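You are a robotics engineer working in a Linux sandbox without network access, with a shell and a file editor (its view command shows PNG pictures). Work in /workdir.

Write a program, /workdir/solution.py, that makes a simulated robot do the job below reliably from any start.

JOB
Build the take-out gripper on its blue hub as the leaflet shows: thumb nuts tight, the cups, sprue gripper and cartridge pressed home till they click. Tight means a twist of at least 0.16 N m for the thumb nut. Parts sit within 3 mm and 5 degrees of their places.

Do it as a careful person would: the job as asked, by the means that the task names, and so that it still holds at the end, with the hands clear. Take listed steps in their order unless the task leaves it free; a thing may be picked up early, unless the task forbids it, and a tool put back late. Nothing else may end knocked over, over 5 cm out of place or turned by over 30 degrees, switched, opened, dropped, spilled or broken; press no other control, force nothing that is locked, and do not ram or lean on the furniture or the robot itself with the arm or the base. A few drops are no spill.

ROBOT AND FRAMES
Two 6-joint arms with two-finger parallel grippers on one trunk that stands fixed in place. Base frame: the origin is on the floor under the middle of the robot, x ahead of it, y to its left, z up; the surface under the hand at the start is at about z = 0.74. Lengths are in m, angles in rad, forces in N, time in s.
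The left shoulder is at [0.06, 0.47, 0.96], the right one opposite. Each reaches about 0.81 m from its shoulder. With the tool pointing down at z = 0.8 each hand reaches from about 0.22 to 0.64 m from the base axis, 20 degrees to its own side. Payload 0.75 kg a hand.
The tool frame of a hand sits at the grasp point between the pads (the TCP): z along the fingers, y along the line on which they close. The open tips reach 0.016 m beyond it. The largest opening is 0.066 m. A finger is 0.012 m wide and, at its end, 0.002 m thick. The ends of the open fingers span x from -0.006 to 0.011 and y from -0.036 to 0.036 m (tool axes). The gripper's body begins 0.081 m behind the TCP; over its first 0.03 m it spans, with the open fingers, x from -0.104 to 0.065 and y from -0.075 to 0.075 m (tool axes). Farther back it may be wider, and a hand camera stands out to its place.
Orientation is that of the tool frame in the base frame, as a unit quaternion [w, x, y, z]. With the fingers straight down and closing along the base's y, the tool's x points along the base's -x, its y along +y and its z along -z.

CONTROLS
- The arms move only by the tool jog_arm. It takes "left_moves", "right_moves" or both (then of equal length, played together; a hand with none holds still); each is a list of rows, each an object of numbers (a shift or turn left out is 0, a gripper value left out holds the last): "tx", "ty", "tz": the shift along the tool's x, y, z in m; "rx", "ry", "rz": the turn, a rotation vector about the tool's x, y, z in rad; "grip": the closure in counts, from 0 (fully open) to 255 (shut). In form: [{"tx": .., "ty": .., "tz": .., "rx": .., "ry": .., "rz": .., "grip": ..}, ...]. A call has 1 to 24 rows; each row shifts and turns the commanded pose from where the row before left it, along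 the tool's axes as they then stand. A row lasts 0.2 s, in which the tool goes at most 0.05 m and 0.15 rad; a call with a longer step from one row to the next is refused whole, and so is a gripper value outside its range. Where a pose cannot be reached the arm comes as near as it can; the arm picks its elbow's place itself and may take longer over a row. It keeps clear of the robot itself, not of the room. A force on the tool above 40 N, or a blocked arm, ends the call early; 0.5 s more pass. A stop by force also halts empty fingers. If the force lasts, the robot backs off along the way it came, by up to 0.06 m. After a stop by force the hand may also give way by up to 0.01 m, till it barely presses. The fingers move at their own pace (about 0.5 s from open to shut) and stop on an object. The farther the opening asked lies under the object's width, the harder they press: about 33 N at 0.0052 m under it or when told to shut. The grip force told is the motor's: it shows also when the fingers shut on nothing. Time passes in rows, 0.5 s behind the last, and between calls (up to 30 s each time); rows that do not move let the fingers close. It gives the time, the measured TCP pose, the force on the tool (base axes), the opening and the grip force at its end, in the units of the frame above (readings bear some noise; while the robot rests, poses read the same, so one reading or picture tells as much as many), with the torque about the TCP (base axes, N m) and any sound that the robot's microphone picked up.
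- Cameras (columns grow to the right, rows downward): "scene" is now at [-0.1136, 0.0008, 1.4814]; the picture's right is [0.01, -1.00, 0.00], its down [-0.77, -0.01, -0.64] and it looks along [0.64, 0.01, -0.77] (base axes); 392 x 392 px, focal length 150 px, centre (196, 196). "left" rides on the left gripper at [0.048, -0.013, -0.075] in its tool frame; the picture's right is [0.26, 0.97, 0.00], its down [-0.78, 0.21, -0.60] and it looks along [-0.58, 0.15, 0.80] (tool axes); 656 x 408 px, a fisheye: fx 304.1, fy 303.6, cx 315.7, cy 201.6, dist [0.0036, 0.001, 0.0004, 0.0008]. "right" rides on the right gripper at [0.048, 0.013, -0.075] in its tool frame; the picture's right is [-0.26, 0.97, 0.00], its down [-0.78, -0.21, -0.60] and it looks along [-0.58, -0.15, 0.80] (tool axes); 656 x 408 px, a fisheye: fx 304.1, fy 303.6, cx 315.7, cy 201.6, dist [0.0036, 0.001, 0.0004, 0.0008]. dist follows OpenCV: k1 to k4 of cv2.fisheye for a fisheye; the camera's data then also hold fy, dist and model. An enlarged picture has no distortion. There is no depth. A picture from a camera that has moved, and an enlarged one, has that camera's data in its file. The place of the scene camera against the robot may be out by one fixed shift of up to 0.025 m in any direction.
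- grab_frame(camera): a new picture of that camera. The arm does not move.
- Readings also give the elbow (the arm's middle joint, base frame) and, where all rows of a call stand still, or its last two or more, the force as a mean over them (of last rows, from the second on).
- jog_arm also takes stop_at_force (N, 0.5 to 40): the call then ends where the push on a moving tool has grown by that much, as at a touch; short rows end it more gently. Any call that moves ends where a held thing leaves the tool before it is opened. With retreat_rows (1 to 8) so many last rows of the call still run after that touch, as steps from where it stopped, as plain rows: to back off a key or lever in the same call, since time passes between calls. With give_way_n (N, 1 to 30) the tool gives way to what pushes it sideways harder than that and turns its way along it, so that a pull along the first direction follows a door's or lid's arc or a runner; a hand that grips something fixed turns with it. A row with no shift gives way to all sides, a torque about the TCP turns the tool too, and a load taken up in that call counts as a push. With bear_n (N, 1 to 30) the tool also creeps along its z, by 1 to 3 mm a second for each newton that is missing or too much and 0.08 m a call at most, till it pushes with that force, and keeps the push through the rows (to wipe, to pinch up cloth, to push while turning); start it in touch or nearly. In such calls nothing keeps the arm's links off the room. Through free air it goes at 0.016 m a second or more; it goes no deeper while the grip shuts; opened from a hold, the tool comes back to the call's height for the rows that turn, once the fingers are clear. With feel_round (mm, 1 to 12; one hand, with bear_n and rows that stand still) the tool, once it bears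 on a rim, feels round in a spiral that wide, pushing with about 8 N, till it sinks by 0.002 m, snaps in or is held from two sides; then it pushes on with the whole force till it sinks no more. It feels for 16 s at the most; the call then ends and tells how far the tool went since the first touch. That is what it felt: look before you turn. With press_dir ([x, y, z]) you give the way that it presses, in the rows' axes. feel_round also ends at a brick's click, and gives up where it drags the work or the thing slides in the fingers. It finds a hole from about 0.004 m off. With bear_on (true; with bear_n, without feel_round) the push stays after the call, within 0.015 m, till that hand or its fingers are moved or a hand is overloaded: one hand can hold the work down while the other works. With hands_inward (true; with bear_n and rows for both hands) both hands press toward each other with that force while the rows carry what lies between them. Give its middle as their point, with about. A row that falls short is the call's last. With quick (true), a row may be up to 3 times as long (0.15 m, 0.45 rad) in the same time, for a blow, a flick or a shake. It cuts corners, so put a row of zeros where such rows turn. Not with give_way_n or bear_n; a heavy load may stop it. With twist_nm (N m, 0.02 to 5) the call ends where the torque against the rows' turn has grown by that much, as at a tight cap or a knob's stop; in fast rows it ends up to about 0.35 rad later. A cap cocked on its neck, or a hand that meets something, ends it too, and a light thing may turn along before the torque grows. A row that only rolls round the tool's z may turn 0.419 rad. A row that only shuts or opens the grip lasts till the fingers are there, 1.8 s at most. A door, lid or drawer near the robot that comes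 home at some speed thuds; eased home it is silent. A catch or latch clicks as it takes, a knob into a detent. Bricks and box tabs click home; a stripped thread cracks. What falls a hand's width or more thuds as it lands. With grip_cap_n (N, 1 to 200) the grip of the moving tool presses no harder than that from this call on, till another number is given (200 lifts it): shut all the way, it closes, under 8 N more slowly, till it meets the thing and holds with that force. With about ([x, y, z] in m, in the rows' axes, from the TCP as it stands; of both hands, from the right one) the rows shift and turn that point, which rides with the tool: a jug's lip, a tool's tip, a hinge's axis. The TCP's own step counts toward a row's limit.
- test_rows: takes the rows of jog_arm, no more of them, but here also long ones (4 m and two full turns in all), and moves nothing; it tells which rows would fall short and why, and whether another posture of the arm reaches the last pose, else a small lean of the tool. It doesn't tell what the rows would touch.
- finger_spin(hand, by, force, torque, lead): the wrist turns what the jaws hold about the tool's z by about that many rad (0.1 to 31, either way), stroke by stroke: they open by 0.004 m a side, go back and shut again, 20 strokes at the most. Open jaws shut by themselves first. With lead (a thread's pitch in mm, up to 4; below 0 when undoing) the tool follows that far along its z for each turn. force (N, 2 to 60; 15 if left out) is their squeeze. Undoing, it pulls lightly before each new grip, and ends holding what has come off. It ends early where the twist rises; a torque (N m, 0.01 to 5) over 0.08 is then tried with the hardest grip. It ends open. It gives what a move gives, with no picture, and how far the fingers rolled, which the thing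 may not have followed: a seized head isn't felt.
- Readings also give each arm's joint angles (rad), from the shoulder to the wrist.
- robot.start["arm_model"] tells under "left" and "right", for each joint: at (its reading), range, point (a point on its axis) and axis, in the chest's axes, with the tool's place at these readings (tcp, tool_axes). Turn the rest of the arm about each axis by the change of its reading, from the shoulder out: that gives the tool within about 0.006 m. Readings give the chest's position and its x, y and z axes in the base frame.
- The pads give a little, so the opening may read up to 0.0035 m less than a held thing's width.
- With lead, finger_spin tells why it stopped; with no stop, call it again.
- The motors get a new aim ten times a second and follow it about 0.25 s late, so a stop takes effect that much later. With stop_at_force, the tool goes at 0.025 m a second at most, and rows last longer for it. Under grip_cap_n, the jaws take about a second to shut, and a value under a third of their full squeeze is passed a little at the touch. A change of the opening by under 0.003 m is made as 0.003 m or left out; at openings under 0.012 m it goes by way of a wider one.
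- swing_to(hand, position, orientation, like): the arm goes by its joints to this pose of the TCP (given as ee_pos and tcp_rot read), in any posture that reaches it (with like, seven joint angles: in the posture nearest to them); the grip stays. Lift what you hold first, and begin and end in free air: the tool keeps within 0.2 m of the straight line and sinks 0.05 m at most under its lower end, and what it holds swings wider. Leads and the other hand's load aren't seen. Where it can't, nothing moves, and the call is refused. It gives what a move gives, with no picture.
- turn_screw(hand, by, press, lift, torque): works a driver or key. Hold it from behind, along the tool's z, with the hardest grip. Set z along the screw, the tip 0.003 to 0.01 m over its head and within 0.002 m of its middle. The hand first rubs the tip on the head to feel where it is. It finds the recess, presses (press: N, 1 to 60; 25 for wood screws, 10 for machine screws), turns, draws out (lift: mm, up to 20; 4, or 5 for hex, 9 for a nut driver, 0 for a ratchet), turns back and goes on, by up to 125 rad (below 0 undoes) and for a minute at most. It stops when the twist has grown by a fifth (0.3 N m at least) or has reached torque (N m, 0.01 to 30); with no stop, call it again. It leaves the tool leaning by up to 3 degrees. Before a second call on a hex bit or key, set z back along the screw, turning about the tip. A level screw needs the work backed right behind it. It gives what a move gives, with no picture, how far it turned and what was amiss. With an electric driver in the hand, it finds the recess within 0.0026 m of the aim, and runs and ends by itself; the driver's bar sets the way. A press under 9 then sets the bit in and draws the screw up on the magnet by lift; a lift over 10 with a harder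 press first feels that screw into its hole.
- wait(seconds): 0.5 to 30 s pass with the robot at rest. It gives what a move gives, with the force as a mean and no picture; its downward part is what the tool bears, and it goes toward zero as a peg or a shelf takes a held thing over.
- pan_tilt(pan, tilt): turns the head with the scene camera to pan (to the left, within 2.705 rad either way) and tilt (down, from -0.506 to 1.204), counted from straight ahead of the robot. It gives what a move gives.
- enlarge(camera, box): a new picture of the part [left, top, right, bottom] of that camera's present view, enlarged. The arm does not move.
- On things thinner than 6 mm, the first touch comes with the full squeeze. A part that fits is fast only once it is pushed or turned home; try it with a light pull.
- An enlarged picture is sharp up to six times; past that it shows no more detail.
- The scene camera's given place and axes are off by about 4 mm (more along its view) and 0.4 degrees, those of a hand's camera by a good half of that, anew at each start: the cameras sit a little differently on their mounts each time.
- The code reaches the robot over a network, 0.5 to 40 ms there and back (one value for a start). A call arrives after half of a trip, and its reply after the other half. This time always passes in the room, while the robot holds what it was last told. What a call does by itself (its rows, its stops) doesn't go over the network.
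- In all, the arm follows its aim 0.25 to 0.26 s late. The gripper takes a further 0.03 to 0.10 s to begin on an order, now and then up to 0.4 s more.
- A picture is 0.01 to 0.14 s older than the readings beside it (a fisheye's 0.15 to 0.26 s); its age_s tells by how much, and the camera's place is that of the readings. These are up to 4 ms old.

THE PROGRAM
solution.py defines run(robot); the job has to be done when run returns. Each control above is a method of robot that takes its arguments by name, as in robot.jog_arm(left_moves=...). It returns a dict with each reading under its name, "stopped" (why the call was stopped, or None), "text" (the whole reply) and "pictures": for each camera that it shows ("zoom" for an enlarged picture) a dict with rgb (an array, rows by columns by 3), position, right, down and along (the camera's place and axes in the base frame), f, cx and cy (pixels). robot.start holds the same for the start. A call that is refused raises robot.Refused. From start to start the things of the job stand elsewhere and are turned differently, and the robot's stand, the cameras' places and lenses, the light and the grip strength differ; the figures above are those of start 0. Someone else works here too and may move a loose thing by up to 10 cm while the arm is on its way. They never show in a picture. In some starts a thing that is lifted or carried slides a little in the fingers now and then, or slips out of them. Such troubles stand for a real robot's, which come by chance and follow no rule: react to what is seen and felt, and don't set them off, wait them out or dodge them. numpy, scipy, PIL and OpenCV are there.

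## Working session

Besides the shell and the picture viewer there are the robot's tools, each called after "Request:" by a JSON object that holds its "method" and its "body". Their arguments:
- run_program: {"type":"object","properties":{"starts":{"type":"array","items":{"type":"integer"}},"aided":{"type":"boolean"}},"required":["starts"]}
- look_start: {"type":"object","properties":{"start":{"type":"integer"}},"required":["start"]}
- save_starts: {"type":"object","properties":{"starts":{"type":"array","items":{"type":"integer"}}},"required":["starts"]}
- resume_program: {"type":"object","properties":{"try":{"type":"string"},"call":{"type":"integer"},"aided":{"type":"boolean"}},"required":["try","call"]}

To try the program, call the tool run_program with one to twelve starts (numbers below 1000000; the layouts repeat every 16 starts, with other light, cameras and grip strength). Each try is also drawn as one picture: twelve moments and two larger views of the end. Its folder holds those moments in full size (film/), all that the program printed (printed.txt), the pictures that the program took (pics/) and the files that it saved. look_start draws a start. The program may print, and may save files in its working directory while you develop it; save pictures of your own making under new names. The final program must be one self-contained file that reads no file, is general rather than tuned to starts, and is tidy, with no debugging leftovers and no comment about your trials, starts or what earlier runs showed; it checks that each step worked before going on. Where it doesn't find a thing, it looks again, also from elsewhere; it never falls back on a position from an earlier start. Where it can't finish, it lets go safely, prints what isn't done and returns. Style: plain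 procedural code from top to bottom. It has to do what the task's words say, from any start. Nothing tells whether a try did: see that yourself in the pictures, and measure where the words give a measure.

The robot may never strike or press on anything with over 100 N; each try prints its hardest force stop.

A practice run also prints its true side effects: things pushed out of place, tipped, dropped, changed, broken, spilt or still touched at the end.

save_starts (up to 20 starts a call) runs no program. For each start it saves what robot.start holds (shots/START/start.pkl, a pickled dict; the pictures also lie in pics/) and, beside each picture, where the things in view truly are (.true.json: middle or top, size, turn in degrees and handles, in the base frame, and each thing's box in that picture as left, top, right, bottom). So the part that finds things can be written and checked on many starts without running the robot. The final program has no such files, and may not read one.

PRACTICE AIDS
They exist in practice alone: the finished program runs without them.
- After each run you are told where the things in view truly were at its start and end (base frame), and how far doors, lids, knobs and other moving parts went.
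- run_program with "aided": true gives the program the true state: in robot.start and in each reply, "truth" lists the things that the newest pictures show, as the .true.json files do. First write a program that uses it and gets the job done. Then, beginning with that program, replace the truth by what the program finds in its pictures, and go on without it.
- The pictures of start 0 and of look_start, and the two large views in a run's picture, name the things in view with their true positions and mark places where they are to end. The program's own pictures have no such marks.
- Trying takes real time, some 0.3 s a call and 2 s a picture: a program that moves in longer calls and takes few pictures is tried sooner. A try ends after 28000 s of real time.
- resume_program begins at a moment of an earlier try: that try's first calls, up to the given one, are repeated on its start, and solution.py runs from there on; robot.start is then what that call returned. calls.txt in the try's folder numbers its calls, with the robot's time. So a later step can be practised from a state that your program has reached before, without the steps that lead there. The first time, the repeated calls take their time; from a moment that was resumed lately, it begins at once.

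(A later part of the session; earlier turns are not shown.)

```bash
cd /workdir && cat src/30_vision.py src/40_arm.py
```

```text
# ---------------------------------------------------------------- fitting shapes to pictures

def make_view(picture, camera, cast=(0, 0, 0)):
    """A pinhole picture with its camera's pose and its colours as log(r/g), log(b/g), log(light)."""
    rgb = np.asarray(picture["rgb"], np.float32)
    logs = np.log(cv2.GaussianBlur(rgb, (0, 0), 0.7) + 8)
    light = logs @ np.float32([0.35, 0.45, 0.2])
    colours = np.dstack([logs[..., 0] - logs[..., 1], logs[..., 2] - logs[..., 1], light - np.percentile(light, 85)])
    return {"rgb": rgb, "colours": (colours - cast).astype(np.float32), "T": camera, "f": picture["f"],
            "centre": np.array([picture["cx"], picture["cy"]])}


def colour_cast(picture):
    """How far a camera's colours are off, going by the bare bench, which is most of what is bright."""
    colours = make_view(picture, None)["colours"]
    return (np.median(colours[colours[..., 2] > -0.5], axis=0) - COLOURS[GROUND]) * [1, 1, 0]


def project(view, points):
    local = apply(inv(view["T"]), points)
    return view["centre"] + view["f"] * local[..., :2] / np.maximum(local[..., 2:], 1e-4)


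def rays(view, pixels):
    flat = (np.asarray(pixels, float) - view["centre"]) / view["f"]
    ways = np.concatenate([flat, np.ones_like(flat[..., :1])], -1) @ view["T"][:3, :3].T
    return ways / np.linalg.norm(ways, axis=-1, keepdims=True)


def trace(eye, ways, things):
    """Distance to, and stuff of, the first solid on each ray; things is a list of (shape, pose)."""
    far = np.full(len(ways), np.inf)
    stuff = np.zeros(len(ways), int)
    for shape, T in things:
        start, local = apply(inv(T), eye), ways @ T[:3, :3]
        for solid in shape:
            to_middle = solid["middle"] - start
            near = np.nonzero(to_middle @ to_middle - np.maximum(local @ to_middle, 0) ** 2 < solid["radius"] ** 2)[0]
            if len(near) == 0:
                continue
            slope = local[near] @ solid["planes"][:, :3].T
            cross = -(solid["planes"][:, :3] @ start + solid["planes"][:, 3]) / np.where(slope == 0, 1e-12, slope)
            enter = np.where(slope < 0, cross, 0).max(1)
            leave = np.where(slope >= 0, cross, np.inf).min(1)
            hit = (enter < leave) & (enter < far[near])
            far[near[hit]] = enter[hit]
            stuff[near[hit]] = solid["stuff"]
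    return far, stuff


def outline(shape, eye, spacing):
    """Points and directions along the edges and silhouettes of a shape, in its own frame."""
    points, tangents = [], []
    for solid in shape:
        if not solid["sharp"]:
            continue
        lines = list(solid["lines"])
        if solid["cone"]:
            x, y, r0, z0, r1, z1 = solid["cone"]
            for r, z in ((r0, z0), (r1, z1)):
                a = np.linspace(0, 2 * np.pi, max(8, int(2 * np.pi * r / spacing)), endpoint=False)
                points.append(np.c_[x + r * np.cos(a), y + r * np.sin(a), np.full(len(a), z)])
                tangents.append(np.c_[-np.sin(a), np.cos(a), np.zeros(len(a))])
            ratio = (r0 + (r1 - r0) * (eye[2] - z0) / (z1 - z0)) / max(np.hypot(eye[0] - x, eye[1] - y), 1e-6)
            if abs(ratio) < 1:
                for a in np.arctan2(eye[1] - y, eye[0] - x) + np.array([-1, 1]) * np.arccos(ratio):
                    lines.append([np.array([x + r * np.cos(a), y + r * np.sin(a), z]) for r, z in ((r0, z0), (r1, z1))])
        for a, b in lines:
            count = int(norm(b - a) / spacing + 0.5)
            if count:
                points.append(a + np.outer((np.arange(count) + 0.5) / count, b - a))
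                tangents.append(np.tile((b - a) / norm(b - a), (count, 1)))
    return np.concatenate(points), np.concatenate(tangents)


def visible_edges(view, things, others, gap):
    """Edge points of the things that should show in the view, with the stuff on their two sides."""
    eye = view["T"][:3, 3]
    points, tangents = [], []
    for shape, T in things:
        local_eye = apply(inv(T), eye)
        p, t = outline(shape, local_eye, gap * norm(local_eye) / view["f"])
        points.append(apply(T, p))
        tangents.append(t @ T[:3, :3].T)
    points, tangents = np.concatenate(points), np.concatenate(tangents)
    pixels = project(view, points)
    along = project(view, points + 0.1 * MM * tangents) - pixels
    distance = np.linalg.norm(points - eye, axis=1)
    length = np.linalg.norm(along, axis=1)
    keep = np.all((pixels > 4) & (pixels < np.array(view["rgb"].shape[1::-1]) - 5), axis=1)
    keep &= ((points - eye) @ view["T"][:3, 2] > 0.01) & (length > 0.02 * MM * view["f"] / distance)
    points, pixels, distance = points[keep], pixels[keep], distance[keep]
    normals = along[keep][:, ::-1] * [1, -1] / length[keep, None]
    aside = normals * np.maximum(1.0, 0.3 * MM * view["f"] / distance)[:, None]
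    across = np.concatenate([pixels + step * aside for step in (-1, 0, 1, -2.2, 2.2)])
    far, stuff = (values.reshape(5, -1) for values in trace(eye, rays(view, across), things + others))
    slack = 0.6 * MM + 1.5 * distance / view["f"]
    keep = (far[1] > distance - slack) & (np.maximum(far[0], far[2]) > distance - slack)
    keep &= (CONTRAST[stuff[0], stuff[2]] > 1.0) & (stuff[3] == stuff[0]) & (stuff[4] == stuff[2])
    return {"points": points[keep], "pixels": pixels[keep], "normals": normals[keep],
            "first": stuff[0, keep], "second": stuff[2, keep]}


def sample(image, pixels):
    shape = pixels.shape[:-1]
    grid = np.ascontiguousarray(pixels.reshape(shape[0], -1, 2), np.float32)
    return cv2.remap(image, grid, None, cv2.INTER_LINEAR, borderMode=cv2.BORDER_REPLICATE).reshape(shape + (3,))


def blend(colours, edges):
    """How far each colour has gone from the stuff on an edge's first side (0) to that on its second (1)."""
    first = COLOURS[edges["first"]]
    change = COLOURS[edges["second"]] - first
    weights = change / COLOUR_SPREAD ** 2
    weights /= np.sum(weights * change, 1, keepdims=True)
    return np.clip(np.einsum("nkc,nc->nk", colours, weights) - np.sum(first * weights, 1, keepdims=True), 0, 1)


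def best_shift(view, edges, reach):
    """The shift of the picture, within reach pixels, that puts the most edge points on fitting edges."""
    stride = max(2.0, reach / 18)
    pick = slice(None, None, len(edges["pixels"]) // 250 + 1)
    edges = {key: value[pick] for key, value in edges.items()}
    steps = np.arange(-int(reach / stride), int(reach / stride) + 1) * stride
    shifts = np.stack(np.meshgrid(steps, steps), -1).reshape(-1, 2)
    soft = cv2.GaussianBlur(view["colours"], (0, 0), stride / 3)
    at = edges["pixels"][:, None] + shifts
    aside = edges["normals"][:, None] * stride
    score = (blend(sample(soft, at + aside), edges) - blend(sample(soft, at - aside), edges)).mean(0)
    return shifts[np.argmax(score * (1 - 0.15 * np.sum(shifts ** 2, 1) / reach ** 2))]


def find_edges(view, edges, reach):
    """For each edge point: how far along its normal the picture's edge lies, and how clear that is."""
    steps = np.arange(-reach - 4, reach + 5.0)
    at = edges["pixels"][:, None] + steps[:, None] * edges["normals"][:, None]
    level = blend(sample(view["colours"], at), edges)
    rise = (level[:, 6:-2] + level[:, 5:-3] - level[:, 3:-5] - level[:, 2:-6]) / 2
    best = np.argmax(np.minimum(rise, 0.6 + 0.2 * rise) * np.exp(-0.5 * (steps[4:-4] / (reach + 1)) ** 2), 1)
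    rows = np.arange(len(best))
    strip = sample(view["rgb"], at)[rows[:, None], best[:, None] + np.arange(1, 8)]
    across = strip[:, 5:].mean(1) - strip[:, :2].mean(1)
    slope = np.maximum(np.einsum("nkc,nc->nk", np.diff(strip, axis=1), across), 0) ** 2 + 1e-9
    return steps[4:-4][best] + slope @ np.arange(-2.5, 3) / slope.sum(1), rise[rows, best]


def edge_jacobian(view, edges, T):
    """How a small step of the pose T, in its own frame, moves the edge points along their normals."""
    local = apply(inv(view["T"]), edges["points"])
    n = edges["normals"]
    gradient = np.c_[n, -np.sum(n * local[:, :2], 1) / local[:, 2]] * view["f"] / local[:, 2:]
    gradient = gradient @ view["T"][:3, :3].T @ T[:3, :3]
    return np.c_[gradient, np.cross(apply(inv(T), edges["points"]), gradient)]


def fit(view, pieces, guess, spread, others=(), reach=0.0):
    """The pose of a rigid group of pieces (shape, pose in the group) that fits the picture's edges.

    spread is the uncertainty of the guess along and about its own axes, reach the distance searched round it.
    Returns the pose, the share of the edge points that were found, and the covariance of the pose."""
    T, others = guess.copy(), list(others)
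    prior = np.diag(1 / np.asarray(spread, float) ** 2)
    information, share = prior, 0.0
    scale = view["f"] / norm(T[:3, 3] - view["T"][:3, 3])
    wide = int(np.clip(2.0 * MM * scale, 4, 16))
    for number, window in enumerate(([0] if reach else []) + [wide, wide, wide // 2 + 1, 3, 2]):
        edges = visible_edges(view, [(shape, T @ place) for shape, place in pieces], others, np.clip(MM * scale, 2.5, 6))
        if len(edges["pixels"]) < 12:
            return guess, 0.0, np.linalg.inv(prior)
        if window == 0:
            offsets = edges["normals"] @ best_shift(view, edges, max(reach * scale, 4))
            clear, noise = np.ones(len(offsets)), [100.0]
        else:
            offsets, clear = find_edges(view, edges, window)
            noise = np.geomspace(max(window / 2, 0.7), max(window / 8, 0.7), 6)
        J = edge_jacobian(view, edges, T)
        drift = pose_step(inv(guess) @ T)
        step = np.zeros(6)
        for width in noise:
            weights = np.clip(3 * clear - 0.3, 0, 1) / (1 + ((offsets - J @ step) / width) ** 2) ** 2
            weights *= min(1, 60 / len(weights)) / (0.5 if window else 3.0) ** 2
            information = J.T @ (weights[:, None] * J) + prior
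            step = np.linalg.solve(information, J.T @ (weights * offsets) - prior @ drift)
        T = T @ step_pose(step)
        share = float(np.mean((clear > 0.15) & (np.abs(offsets - J @ step) < max(1.2, 0.25 * MM * scale))))
    return T, share, np.linalg.inv(information)


# ---------------------------------------------------------------- the arms
# The world frame is the hub's. Each arm learns how its readings map into it from its own looks at the hub.

JOINTS = [0, 1, 3, 4, 5, 6]
GIVE = np.array([11.0, 2.8, 2.7, 10.0, 8.0, 100.0]) * 1e-3        # rad per N m
STICK = np.array([4.0, 1.0, 1.0, 2.5, 2.5, 6.0]) * 1e-3           # rad of friction without load
LOAD_STICK = np.array([0.0, 0.55, 0.65, 0.0, 0.0, 0.0])           # friction as a share of the load
LINKS = [(1, 0.79, 1, 2, 0.68), (2, 0.32, 2, 4, 0.35), (3, 0.41, 2, 4, 0.84), (4, 0.77, 4, 6, 0.54)]
WRIST = 0.2
REACH = 0.595                                                     # from shoulder to wrist, with something to spare
STRETCH = 0.602
TABLE = 0.74
OPEN = 0.066
PINCH = pose([3 * MM, 0, 14 * MM])                                # between the fingertips, in the tool frame
MAP_SPREAD = np.array([0.03, 0.03, 0.02, 0.08, 0.008, 0.008, 0.04, 0.04, 0.04, 0.005, 0.005, 0.005])


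class Trouble(Exception):
    """A step did not work."""


def quaternion_axes(q):
    return Rotation.from_quat([q[1], q[2], q[3], q[0]]).as_matrix()


def camera_pose(picture):
    axes = np.array([picture["right"], picture["down"], picture["along"]]).T
    return pose(picture["position"], Rotation.from_matrix(axes).as_matrix())


def make_arm(robot, hand):
    start, model = robot.start, robot.start["arm_model"][hand]
    chest = pose(start["chest position"], np.array(start["chest axes"]).T)
    axes = np.array(model["axis"])[JOINTS] @ chest[:3, :3].T
    tool = chest @ pose(model["tcp"], Rotation.from_matrix(np.array(model["tool_axes"]).T).as_matrix())
    arm = {"robot": robot, "hand": hand, "at": np.array(model["at"])[JOINTS], "range": np.array(model["range"])[JOINTS],
           "points": apply(chest, np.array(model["point"])[JOINTS]), "axes": axes / np.linalg.norm(axes, axis=1)[:, None],
           "tool": tool, "lens": start["pictures"][hand], "mount": inv(tool) @ camera_pose(start["pictures"][hand]),
           "base": pose(UP * -TABLE), "map": np.zeros(12), "cast": np.zeros(3), "sightings": [], "aim": None,
           "way": np.zeros(6), "bias": np.zeros((2, 6)), "held": None, "heard": ""}
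    note(arm, start)
    return arm


def forward(arm, q):
    """The tool's pose as the readings give it, its Jacobian, and the torques of the arm's weight."""
    R, shift = np.eye(3), np.zeros(3)
    axes, points = np.empty((6, 3)), np.empty((7, 3))
    for j in range(6):
        axes[j], points[j] = R @ arm["axes"][j], R @ arm["points"][j] + shift
        R = R @ spin(arm["axes"][j] * (q[j] - arm["at"][j]))
        shift = points[j] - R @ arm["points"][j]
    T = pose(shift, R) @ arm["tool"]
    points[6] = T[:3, 3]
    weight = np.zeros(6)
    for last, mass, a, b, share in LINKS:
        lever = (points[a] + share * (points[b] - points[a]) - points[:last + 1])
        weight[:last + 1] += 9.81 * mass * (axes[:last + 1, 1] * lever[:, 0] - axes[:last + 1, 0] * lever[:, 1])
    return T, np.r_[np.cross(axes, points[6] - points[:6]).T, axes.T], weight


def inverse(arm, T, q):
    """Joint angles near q that give the pose T, and how far they miss it."""
    q = np.array(q, float)
    for _ in range(25):
        now, J, _ = forward(arm, q)
        error = np.r_[T[:3, 3] - now[:3, 3], spin_vector(T[:3, :3] @ now[:3, :3].T)]
        if np.abs(error).max() < 2e-6:
            break
        step = np.linalg.solve(J.T @ J + 1e-6 * np.eye(6), J.T @ error)
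        q += step * min(1, 0.3 / np.abs(step).max())
        q[[2, 4]] = np.maximum(q[[2, 4]], [0.25, 0.15])
    return q, np.abs(error).max()


def note(arm, reply):
    hand = arm["hand"]
    read = pose(reply[hand + "_ee_pos"], quaternion_axes(reply[hand + "_tcp_rot"]))
    q = np.array(reply[hand + "_joint angles"])[JOINTS]
    T, J, _ = forward(arm, q)
    weights = np.array([6.0, 6.0, 6.0, 1.0, 1.0, 1.0])
    error = weights * np.r_[read[:3, 3] - T[:3, 3], spin_vector(read[:3, :3] @ T[:3, :3].T)]
    J = weights[:, None] * J
    arm["q"] = q + np.linalg.solve(J.T @ J + np.eye(6), J.T @ error)
    arm["width"], arm["squeeze"] = reply[hand + "_gripper_width"], reply[hand + "_finger_force"]
    arm["force"] = np.array(reply.get(hand + "_mean force", reply[hand + "_force"]))
    arm["torque"] = np.array(reply[hand + "_ft_torque"])
    arm["heard"] += " " + str(reply.get("heard", ""))


def mapping(arm, values):
    """The base in the world, the joints' true offsets, and the hand's twist on the wrist."""
    return upright(values[:3], values[3]) @ arm["base"], np.r_[0, values[4:9]], pose(axes=spin(values[9:]))


def tool_pose(arm, q=None):
    """Where the tool truly is, in the world."""
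    base, offsets, twist = mapping(arm, arm["map"])
    return base @ forward(arm, (arm["q"] if q is None else q) + offsets)[0] @ twist


def shoulder(arm):
    return apply(mapping(arm, arm["map"])[0], arm["points"][1])


def joints_for(arm, T, q=None):
    """The joint readings, near q, at which the tool truly is at T; None if it can't get there."""
    base, offsets, twist = mapping(arm, arm["map"])
    to_wrist = T[:3, 3] - WRIST * T[:3, 2] - shoulder(arm)
    if norm(to_wrist) > STRETCH + 0.001:
        return None
    if q is None:
        bearing = np.arctan2(to_wrist[1], to_wrist[0])
        side = np.sign(arm["axes"][0, 2])
        q = np.array([side * (bearing - yaw_of(base)), 0.5, 1.3, 0, 1.2, side * wrap(bearing - heading_of(T))])
    q, miss = inverse(arm, inv(base) @ T @ inv(twist), q + offsets)
    q = q - offsets
    return q if miss < 1e-4 and np.all((q > arm["range"][:, 0] + 0.05) & (q < arm["range"][:, 1] - 0.05)) else None


def within_reach(arm, T, reach=REACH, most=40 * DEG):
    """T, leant toward the shoulder about the fingertips as far as it takes to reach it."""
    tips, home = (T @ PINCH)[:3, 3], shoulder(arm)
    axis = np.cross(UP, home - tips)
    lean = pose(tips, spin(axis / norm(axis) * most / 40)) @ pose(-tips)
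    for _ in range(40):
        if norm(T[:3, 3] - WRIST * T[:3, 2] - home) < reach:
            break
        T = lean @ T
    return T


def learn(arm, seen, covariance):
    """Take in a look at the hub that showed the tool at the pose seen."""
    covariance = covariance + np.diag([0.4 * MM] * 3 + [0.1 * DEG] * 3) ** 2
    arm["sightings"].append((arm["q"].copy(), seen, np.linalg.cholesky(np.linalg.inv(covariance)).T))

    def misfit(values):
        base, offsets, twist = mapping(arm, values)
        errors = [scale @ pose_step(inv(T) @ base @ forward(arm, q + offsets)[0] @ twist) for q, T, scale in arm["sightings"]]
        return np.concatenate(errors + [values / MAP_SPREAD])

    for _ in range(3):
        error = misfit(arm["map"])
        J = np.array([(misfit(arm["map"] + step) - error) / 1e-6 for step in 1e-6 * np.eye(12)]).T
        arm["map"] = arm["map"] - np.linalg.lstsq(J, error, rcond=None)[0]


def lag(arm, q, way, force=(0, 0, 0)):
    """How far each joint rests from its aim after a move in the given way, with the tool pushing by force."""
    _, J, weight = forward(arm, q)
    load = GIVE * (weight - J[:3].T @ np.asarray(force, float))
    bias = np.where(way == 0, arm["bias"].mean(0), arm["bias"][(way > 0).astype(int), np.arange(6)])
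    return load - way * (STICK + LOAD_STICK * np.abs(load)) + bias


def counts(width):
    return int(round(np.clip(255 * (1 - width / OPEN), 0, 255)))


def between(A, B, stride, turn):
    """Poses on the straight way from A to B, without A."""
    shift, rotation = B[:3, 3] - A[:3, 3], spin_vector(A[:3, :3].T @ B[:3, :3])
    count = int(max(norm(shift) / stride, norm(rotation) / turn)) + 1
    return [pose(A[:3, 3] + shift * k / count, A[:3, :3] @ spin(rotation * k / count)) for k in range(1, count + 1)]


def swing(arm, q):
    """Go by the joints; this also sets the commanded pose beyond doubt."""
    arm["way"] = np.sign(q - arm["q"])
    aim = forward(arm, q - lag(arm, q, arm["way"]))[0]
    x, y, z, w = Rotation.from_matrix(aim[:3, :3]).as_quat().tolist()
    like = np.insert(q, 2, 0.0).tolist()
    note(arm, arm["robot"].swing_to(hand=arm["hand"], position=aim[:3, 3].tolist(), orientation=[w, x, y, z], like=like))
    arm["aim"] = aim


def send(arm, aims, rests=1, **options):
    """Take the commanded pose through the aims (joint angles). Returns why it was stopped, or None."""
    rows = []
    for aim in aims:
        for T in between(arm["aim"], forward(arm, aim)[0], 0.048, 0.145):
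            step = np.round(pose_step(inv(arm["aim"]) @ T), 4)
            arm["aim"] = arm["aim"] @ step_pose(step)
            rows.append(dict(zip(("tx", "ty", "tz", "rx", "ry", "rz"), step.tolist())))
    rows += [{"tz": 0.0}] * rests
    for first in range(0, len(rows), 24):
        reply = arm["robot"].jog_arm(**{arm["hand"] + "_moves": rows[first:first + 24]}, **options)
        note(arm, reply)
        if reply["stopped"]:
            swing(arm, arm["q"])
            return reply["stopped"]
    return None


def adapt(arm, q):
    """After a free move toward q: allow next time for a part of what the joints fell short or overshot."""
    index = (arm["way"] > 0).astype(int), np.arange(6)
    arm["bias"][index] = np.clip(arm["bias"][index] + 0.3 * (arm["q"] - q) * np.abs(arm["way"]), -0.012, 0.012)


def move(arm, *stops, speed=0.12, free=True, push=0.0, **options):
    """Take the tool straight through the stops, the joints' sag and friction allowed for; then push down, if told."""
    q, last, aims = arm["q"], tool_pose(arm), []
    way = np.zeros(6)
    for stop in stops:
        for T in between(last, stop, speed * 0.2, 0.13):
            after = joints_for(arm, within_reach(arm, T, STRETCH, 5 * DEG), q)
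            if after is None:
                raise Trouble("the %s hand cannot reach its next pose" % arm["hand"])
            way = np.where(np.abs(after - q) > 5e-4, np.sign(after - q), way)
            q = after
            aims.append(q - lag(arm, q, way))
        last = stop
    arm["way"] = way
    stopped = send(arm, aims + [q - lag(arm, q, way, -UP * push * share) for share in (0.5, 1) if push], **options)
    if free and not stopped:
        if norm(spin_vector(tool_pose(arm)[:3, :3].T @ tool_pose(arm, q)[:3, :3])) > 2 * DEG:
            log("  RESYNC", mmdeg(inv(last) @ tool_pose(arm)))  # DBG
            swing(arm, q)
        adapt(arm, q)
    return stopped


def settle(arm, T, within=0.3 * MM, point=PINCH):
    """Bring the tool to T in free air, correcting till the given point of it is within that distance."""
    for _ in range(7):
        miss = norm(((tool_pose(arm) - T) @ point)[:3, 3])
        if miss < within:
            break
        move(arm, T, speed=0.06)
    return miss


def set_jaws(arm, width, **options):
    rows = [{"grip": counts(width)}] + [{"tz": 0.0}] * 2
    note(arm, arm["robot"].jog_arm(**{arm["hand"] + "_moves": rows}, **options))


def heading_of(tool):
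    return np.arctan2(-tool[0, 1], tool[1, 1])


def hand_pose(place, heading, tilt):
    """The tool with its fingertips at place, leaning by tilt so that it points toward heading, jaws level."""
    axes = spin(UP * heading) @ spin([0, -tilt, 0]) @ np.diag([-1.0, 1.0, -1.0])
    return pose(place, axes) @ inv(PINCH)


def hand_points(width):
    return np.concatenate([PALM_POINTS] + [FINGER_POINTS[side] + [0, side * width / 2, 0] for side in (-1, 1)])


# ---------------------------------------------------------------- the hand cameras

def fingers(arm, tool):
    return [(FINGERS[side], tool @ pose([0, side * arm["width"] / 2, 0])) for side in (-1, 1)]


def corners(things):
    return np.concatenate([apply(T, solid["corners"]) for shape, T in things for solid in shape])


def fisheye_pixels(arm, camera, points):
    local = apply(inv(camera), points)
    radius = np.maximum(np.hypot(local[:, 0], local[:, 1]), 1e-9)
    lens = arm["lens"]
    return [lens["cx"], lens["cy"]] + lens["f"] * (np.arctan2(radius, local[:, 2]) / radius)[:, None] * local[:, :2]


def close_up(arm, points, margin):
    """An enlarged picture from the hand's camera that takes in the points."""
    pixels = fisheye_pixels(arm, tool_pose(arm) @ arm["mount"], points)
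    height, width = arm["lens"]["rgb"].shape[:2]
    low = np.clip(pixels.min(0) - margin, [width / 2 - 220, 0], [width / 2 + 110, height - 110])
    high = np.clip(pixels.max(0) + margin, low + 110, [width / 2 + 220, height])
    return arm["robot"].enlarge(camera=arm["hand"], box=[int(v) for v in (*low, *high)])["pictures"]["zoom"]


def look(arm, points, margin=25):
    return make_view(close_up(arm, points, margin), tool_pose(arm) @ arm["mount"], arm["cast"])


def calibrate_camera(arm):
    """Find how the camera truly sits on the hand, from where it sees the open fingers over the bench."""
    tool = tool_pose(arm)
    picture = close_up(arm, apply(tool, [(x, y, z) for x, z in ((0.008, 0.016), (-0.012, -0.012)) for y in (-0.036, 0.036)]), 25)
    arm["cast"] = colour_cast(picture)
    view = make_view(picture, tool @ arm["mount"], arm["cast"])
    spread = [2.5 * MM] * 3 + [0.15 * DEG] * 3
    seen, share, _ = fit(view, fingers(arm, np.eye(4)), tool, spread, reach=7 * MM)
    seen, share, _ = fit(view, fingers(arm, np.eye(4)), seen, spread)
    debug(view, fingers(arm, seen), [], "fingers %.2f %s cast %s" % (share, mmdeg(inv(tool) @ seen), arm["cast"]))  # DBG
    if share > 0.7:
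        arm["mount"] = inv(seen) @ view["T"]
    return share > 0.7


def sight_hub(arm, others):
    """Learn from a look at the hub where the hand truly is."""
    tool = tool_pose(arm)
    view = look(arm, corners([(HUB, np.eye(4))]))
    reach = 0.035 if len(arm["sightings"]) < 2 else 0.008
    hub, share, covariance = fit(view, [(HUB, np.eye(4))], np.eye(4), [0.01] * 3 + [0.04] * 3, fingers(arm, tool) + others, reach)
    seen = inv(hub) @ tool
    debug(view, [(HUB, hub)], fingers(arm, tool) + others, "hub %.2f %s" % (share, mmdeg(inv(tool) @ seen)))  # DBG
    R, (x, y, z) = seen[:3, :3].T, seen[:3, 3]
    carry = np.block([[R, R @ np.array([[0, z, -y], [-z, 0, x], [y, -x, 0]])], [np.zeros((3, 3)), R]])
    if share > 0.6:
        learn(arm, seen, carry @ covariance @ carry.T)
```

```bash
cd /workdir && cat src/45_scene.py src/50_handling.py src/52_survey.py
```

```text
# ---------------------------------------------------------------- searching the bench

BENCH = np.array([(x, y, TABLE) for x in (0.26, 0.84) for y in (-0.47, 0.40)])    # where the hands can work, base frame
TILE = 65


def bench_picture(robot):
    """One sharp picture of the bench from the head, pieced together from enlarged ones."""
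    whole = robot.grab_frame(camera="scene")["pictures"]["scene"]
    pixels = project(make_view(whole, camera_pose(whole)), BENCH)
    low, high = pixels.min(0).astype(int), pixels.max(0).astype(int)
    zoom = whole["rgb"].shape[1] / TILE
    centre = (np.array([whole["cx"], whole["cy"]]) - low) * zoom
    size = tuple(int(v) for v in (high - low) * zoom)
    rgb = np.zeros(size[::-1] + (3,), np.uint8)
    lefts, tops = (np.linspace(a - 1, b + 1 - TILE, (b - a) // (TILE - 2) + 1).astype(int).tolist() for a, b in zip(low, high))
    for left in lefts:
        for top in tops:
            tile = robot.enlarge(camera="scene", box=[left, top, left + TILE, top + TILE])["pictures"]["zoom"]
            shift = np.c_[np.eye(2), centre - [tile["cx"], tile["cy"]]]
            cv2.warpAffine(np.asarray(tile["rgb"], np.uint8), shift, size, rgb, borderMode=cv2.BORDER_TRANSPARENT)
    return dict(whole, rgb=rgb, f=tile["f"], cx=centre[0], cy=centre[1])


def nearest_paint(colours):
    return np.argmin([np.sum(((colours - paint) / COLOUR_SPREAD) ** 2, -1) for paint in COLOURS[:WOOD + 1]], axis=0)


def paints_near(view):
    """For each pixel, one bit for each of the plain colours that shows at it or next to it."""
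    if "paints" not in view:
        paint = nearest_paint(view["colours"])
        bits = sum(cv2.dilate((paint == k).astype(np.uint16), np.ones((3, 3))) << k for k in range(WOOD + 1))
        view["paints"] = np.pad(bits, 1)
    return view["paints"]


def agreement(view, edges, shifts):
    """For each shift of the edge points: the share of them that have the right colours on both sides."""
    paints = paints_near(view)
    pixels = project(view, edges["points"] + shifts[:, None])
    bit, right = 1 << nearest_paint(COLOURS), True
    for side, own, other in ((-2.5, edges["first"], edges["second"]), (2.5, edges["second"], edges["first"])):
        at = np.clip(pixels + side * edges["normals"] + 1.5, 0, np.array(paints.shape[::-1]) - 1).astype(int)
        allowed = np.where(np.isin(own, (GROUND, ALU)), ~bit[other], bit[own])     # bare metal mirrors anything
        right = right & (paints[at[..., 1], at[..., 0]] & allowed > 0)
    return right.mean(1)


def likeness(view, shape, T, others):
    """How much of what should show of the shape at that pose does show; little if most of it is hidden."""
    edges, unhidden = (visible_edges(view, [(shape, T)], around, 3) for around in (others, []))
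    if len(edges["points"]) < max(10, 0.35 * len(unhidden["points"])):
        return 0.0
    return agreement(view, edges, np.zeros((1, 3)))[0]


def candidates(view, shape, rests, places, count):
    """The poses, out of the rests shifted to the places, at which the shape fits the view best."""
    middle, rated = places.mean(0), []
    for rest in rests:
        edges = visible_edges(view, [(shape, shifted(rest, middle))], [], 3)
        shifts = places - middle
        for size, keep in ((10, 1500), (120, 60)) if len(edges["points"]) else ():
            pick = np.linspace(0, len(edges["points"]) - 1, size).astype(int)
            scores = agreement(view, {key: value[pick] for key, value in edges.items()}, shifts)
            best = np.argsort(-scores)[:keep]
            shifts = shifts[best]
        rated += [(score, shifted(rest, middle + shift)) for score, shift in zip(scores[best], shifts) if score > 0.35]
    chosen = []
    for _, T in sorted(rated, key=lambda pair: -pair[0]):
        if len(chosen) < count and all(norm(T[:3, 3] - other[:3, 3]) > 0.012 for other in chosen):
            chosen.append(T)
    return chosen


def grid(corners, step):
    low, high = corners.min(0), corners.max(0)
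    return np.array([(x, y, low[2]) for x in np.arange(low[0], high[0], step) for y in np.arange(low[1], high[1], step)])


def all_round(rest, step, span=360, first=0):
    return [upright((0, 0, 0), yaw) @ rest for yaw in np.arange(first, first + span, step) * DEG]


# ---------------------------------------------------------------- things, and ways between them

OVER_ALL = 0.09          # fingertips this high pass over any loose thing


def make_thing(name, T):
    return {"name": name, "shape": SHAPES[name], "pose": T, "fitted": name == "hub"}


def standing(things, *but):
    return [(thing["shape"], thing["pose"]) for thing in things if not any(thing is other for other in but)]


def loose(things, name):
    return [thing for thing in things if thing["name"] == name and not thing["fitted"]]


def tips_of(tool):
    return (tool @ PINCH)[:3, 3]


def held_pose(arm):
    return tool_pose(arm) @ arm["held"]["grip"]


def raised(arm, tool, height):
    """The tool's pose, lifted if need be till the fingertips are that high."""
    return within_reach(arm, shifted(tool, UP * max(0, height - tips_of(tool)[2])))


def room(points, T, obstacles, enough):
    points = apply(T, points)
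    return min(points[:, 2].min(), clearance(points, obstacles, enough))


def go(arm, *stops, **options):
    """A move that nothing should stop."""
    stopped = move(arm, *stops, **options)
    if stopped:
        raise Trouble("the %s hand was stopped: %s" % (arm["hand"], stopped))


def travel(arm, goal, things, margin=12 * MM):
    """Go up, across and down to the goal, clear of the things; a load goes no higher than that takes."""
    start, end, held = tool_pose(arm), joints_for(arm, goal), arm["held"]
    if end is None:
        raise Trouble("the %s hand cannot reach where it has to go" % arm["hand"])
    points, obstacles = hand_points(arm["width"]), standing(things, held)
    if held is not None:
        points = np.r_[points, apply(held["grip"], POINTS[held["name"]])]
    first, last = tips_of(start), tips_of(goal)
    count = int(max(norm(last - first) / 0.015, np.abs(end - arm["q"]).max() / 0.1)) + 2
    line = [pose(place, tool_pose(arm, q)[:3, :3]) @ inv(PINCH)
            for place, q in zip(np.linspace(first, last, count), np.linspace(arm["q"], end, count))]
    heights = []
    for T in line:
        lift = max(0.0, OVER_ALL - tips_of(T)[2]) if held is None else 0.0
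        while lift < 0.25 and room(points, within_reach(arm, shifted(T, UP * lift)), obstacles, margin) < margin:
            lift += 0.006
        heights.append(T[2, 3] + lift)
    heights = np.array([max(heights[max(k - 1, 0):k + 2]) for k in range(count)])
    heights = np.minimum(np.maximum.accumulate(heights), np.maximum.accumulate(heights[::-1])[::-1])
    up = [shifted(start, UP * lift) for lift in np.arange(0.015, heights[0] - start[2, 3], 0.015)]
    down = [shifted(goal, UP * lift) for lift in np.arange(0.015, heights[-1] - goal[2, 3], 0.015)][::-1]
    across = [shifted(T, UP * (height - T[2, 3])) for T, height in zip(line, heights)]
    go(arm, *[within_reach(arm, T) for T in up + across + down], goal, speed=0.15, rests=2)


def beside(arm, x, y, z):
    """The hand pointing down at a place given in the base frame, y counted toward the arm's own side."""
    return arm["base"] @ hand_pose([x, y if arm["hand"] == "left" else -y, z], 0, 0)


def park(arm, things):
    home = beside(arm, *PARKING)
    if norm(tips_of(tool_pose(arm)) - tips_of(home)) > 0.04:
        travel(arm, home, things)


def refit(view, shape, T, others, reach, rise):
    """A standing thing's pose, shifted and turned (and raised by about rise) to fit the view; the share of edges found."""
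    foot = pose(T[:3, 3])
    pieces = [(shape, inv(foot) @ T)]
    spread = [4 * MM, 4 * MM, rise, 0.3 * DEG, 0.3 * DEG, 4 * DEG]
    foot, share, _ = fit(view, pieces, foot, spread, others, reach)
    foot, share, _ = fit(view, pieces, foot, spread, others)
    return upright(foot[:3, 3], yaw_of(foot)) @ pieces[0][1], share


def locate(arm, thing, things, reach=8 * MM):
    """Correct a standing thing's pose from a picture of the hand's camera; False if it isn't there."""
    view = look(arm, corners(standing([thing])))
    others = standing(things, thing) + fingers(arm, tool_pose(arm))
    T, share = refit(view, thing["shape"], thing["pose"], others, reach, 1 * MM)
    debug(view, [(thing["shape"], T)], others, "locate %s %.2f %s" % (thing["name"], share, mmdeg(inv(thing["pose"]) @ T)))  # DBG
    if share > 0.5:
        thing["pose"] = T
    return share > 0.5


def measure_grip(arm, things):
    """Correct the held thing's pose in the hand; False if the camera doesn't make it out."""
    held, tool = arm["held"], tool_pose(arm)
    others = standing(things, held) + fingers(arm, tool)
    view = look(arm, corners([(held["shape"], held_pose(arm))]), 15)
    pinch, pieces = tool @ PINCH, [(held["shape"], inv(PINCH) @ held["grip"])]
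    spread = np.array([2 * MM, 0.7 * MM, 2 * MM, 1.5 * DEG, 4 * DEG, 1.5 * DEG])
    T, share, _ = fit(view, pieces, pinch, spread, others, 5 * MM)
    T, share, _ = fit(view, pieces, T, spread, others)
    log("     free", "%.2f" % share, mmdeg(inv(pinch) @ T))  # DBG
    size = np.linalg.norm(apply(pieces[0][1], POINTS[held["name"]]), axis=1).max()
    if norm(pose_step(inv(pinch) @ T)[3:]) * size < 1.0 * MM:          # too slight a turn to be sure of
        T, share, _ = fit(view, pieces, pose(T[:3, 3], pinch[:3, :3]), spread * [1, 1, 1, 0.001, 0.001, 0.001], others)
    debug(view, [(held["shape"], T @ pieces[0][1])], others, "grip %s %.2f %s" % (held["name"], share, mmdeg(inv(pinch) @ T)))  # DBG
    if share > 0.5:
        held["grip"] = inv(tool) @ T @ pieces[0][1]
    return share > 0.5


# ---------------------------------------------------------------- finding the things

# For each thing: how many there are, and the ways in which it may stand.
KINDS = {"leaflet": (1, all_round(np.eye(4), 2, 40, -20)),
         "peg board": (1, all_round(np.eye(4), 4, 90)),
         "parts block": (1, all_round(np.eye(4), 4, 180, -90)),
         "cup rail": (2, all_round(np.eye(4), 4, 180, -90)),
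         "thumb nut": (2, [np.eye(4)]),
         "suction cup": (4, [pose(UP * 0.010)]),
         "sprue gripper": (1, all_round(pose(UP * 0.018), 10, 180, -90)),
         "vacuum cartridge": (1, [pose(UP * 0.018)])}
PARKING = (0.28, 0.40, 1.0)
LOOKOUTS = [("left", (0.30, 0.10, 1.0)), ("right", (0.30, 0.15, 1.0)), ("left", (0.45, 0.20, 0.98)), ("right", (0.45, 0.25, 0.98))]
# Where each hand looks at the hub from: the fingertips' place, heading and tilt.
HUB_LOOKS = {"left": [((-0.07, 0.08, 0.15), -45, 10), ((-0.14, 0.04, 0.15), -25, 25),
                      ((0.0, 0.10, 0.16), -85, 35), ((-0.14, 0.10, 0.13), -35, 30)],
             "right": [((-0.05, -0.05, 0.16), 45, 10), ((-0.12, -0.01, 0.14), 0, 10), ((-0.042, 0, 0.13), 90, 5),
                       ((0.042, 0, 0.13), 90, 30), ((0.042, 0, 0.125), 40, 24), ((0.06, 0.03, 0.135), 30, 35),
                       ((0.0, 0, 0.13), 0, 20), ((-0.04, -0.04, 0.14), 45, 5)]}


def bench_view(head, arms, things, lookout):
    """A view of the bench, from the head or from a hand at a lookout, and what of the hands is in its way."""
    for arm in arms.values():
        park(arm, things)
    if lookout is None:
        picture = bench_picture(head["robot"])
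        hands = [piece for arm in arms.values() for piece in fingers(arm, tool_pose(arm)) + [(PALM, tool_pose(arm))]]
        return make_view(picture, head["base"] @ camera_pose(picture), colour_cast(picture)), hands
    arm = arms[lookout[0]]
    travel(arm, within_reach(arm, beside(arm, *lookout[1])), things)
    return look(arm, tips_of(tool_pose(arm))[None], 500), fingers(arm, tool_pose(arm))


def bench_places(head):
    return grid(apply(head["base"], BENCH) * [1, 1, 0], 3 * MM)


def find_hub(head, arms):
    """Make the hub's frame the world's."""
    for lookout in [None, None] + LOOKOUTS:
        view, hands = bench_view(head, arms, [], lookout)
        for guess in candidates(view, HUB, all_round(np.eye(4), 3, 90, -45), bench_places(head), 2):
            spread = [0.01, 0.01, 0.012, 0.4 * DEG, 0.4 * DEG, 3 * DEG]
            hub, share, _ = fit(view, [(HUB, np.eye(4))], guess, spread, hands, 6 * MM)
            debug(view, [(HUB, hub)], hands, "find hub %.2f %s" % (share, mmdeg(hub)))  # DBG
            if share > 0.7:
                head["base"] = inv(hub) @ head["base"]
                for arm in arms.values():
                    arm["base"] = inv(upright(hub[:3, 3] * [1, 1, 0], yaw_of(hub))) @ arm["base"]
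                return make_thing("hub", np.eye(4))
    raise Trouble("the hub was not found")


def spot(view, places, things, hands):
    """Add to the things those that are missing from them and show in the view at one of the places."""
    for name, (count, rests) in KINDS.items():
        shape, missing = SHAPES[name], count - sum(thing["name"] == name for thing in things)
        others, rated = standing(things) + hands, []
        for T in candidates(view, shape, rests, places, 6 + 3 * missing) if missing else []:
            if likeness(view, shape, T, others) > 0.35:
                T = refit(view, shape, T, others, 4 * MM, 0.01 * MM)[0]
                rated.append((likeness(view, shape, T, others), T))
        for score, T in sorted(rated, key=lambda pair: -pair[0]):
            apart = clearance(apply(T, [solid["middle"] for solid in shape if solid["sharp"]]), standing(things)) > 0
            if score > 0.62 and apart and missing:
                log("  found", name, "%.2f" % score, mmdeg(T))  # DBG
                things.append(make_thing(name, T))
                missing -= 1


def survey(head, arms, things, wanted):
    """Bring the things up to date, and look from elsewhere too till a loose part of the wanted name is among them."""
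    for lookout in [None] + LOOKOUTS:
        view, hands = bench_view(head, arms, things, lookout)
        for thing in [thing for thing in things if lookout is None and not thing["fitted"]]:
            others = standing(things, thing) + hands
            thing["pose"] = refit(view, thing["shape"], thing["pose"], others, 4 * MM, 0.01 * MM)[0]
            if likeness(view, thing["shape"], thing["pose"], others) < 0.8:
                log("  lost", thing["name"], "%.2f" % likeness(view, thing["shape"], thing["pose"], others), mmdeg(thing["pose"]))  # DBG
                things[:] = [other for other in things if other is not thing]
        spot(view, bench_places(head), things, hands)
        debug(view, standing(things), hands, "survey %d" % len(things))  # DBG
        if loose(things, wanted):
            return
    raise Trouble("no loose %s was found" % wanted)


def get_ready(head, arms, things):
    """Find the hub and the parts, and let each hand learn where it truly is."""
    for arm in arms.values():
        swing(arm, joints_for(arm, beside(arm, *PARKING), arm["q"]))
    head["robot"].pan_tilt(pan=0.0, tilt=0.85)
    things.append(find_hub(head, arms))
    survey(head, arms, things, "cup rail")
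    for hand, arm in arms.items():
        set_jaws(arm, OPEN)
        for x, y in ((0.28, 0.30), (0.32, 0.22), (0.26, 0.14), (0.36, 0.30)):
            travel(arm, beside(arm, x, y, TABLE + 0.2), things)
            if calibrate_camera(arm):
                break
        else:
            raise Trouble("the %s camera does not make out its fingers" % hand)
        for place, heading, tilt in HUB_LOOKS[hand]:
            go(arm, within_reach(arm, hand_pose(place, heading * DEG, tilt * DEG)), speed=0.2, rests=3)
            sight_hub(arm, standing(things, things[0]))
        log(hand, "map", arm["map"] * 1000)  # DBG
        if len(arm["sightings"]) < len(HUB_LOOKS[hand]) / 2:
            raise Trouble("the %s camera does not make out the hub" % hand)
        park(arm, things)
```

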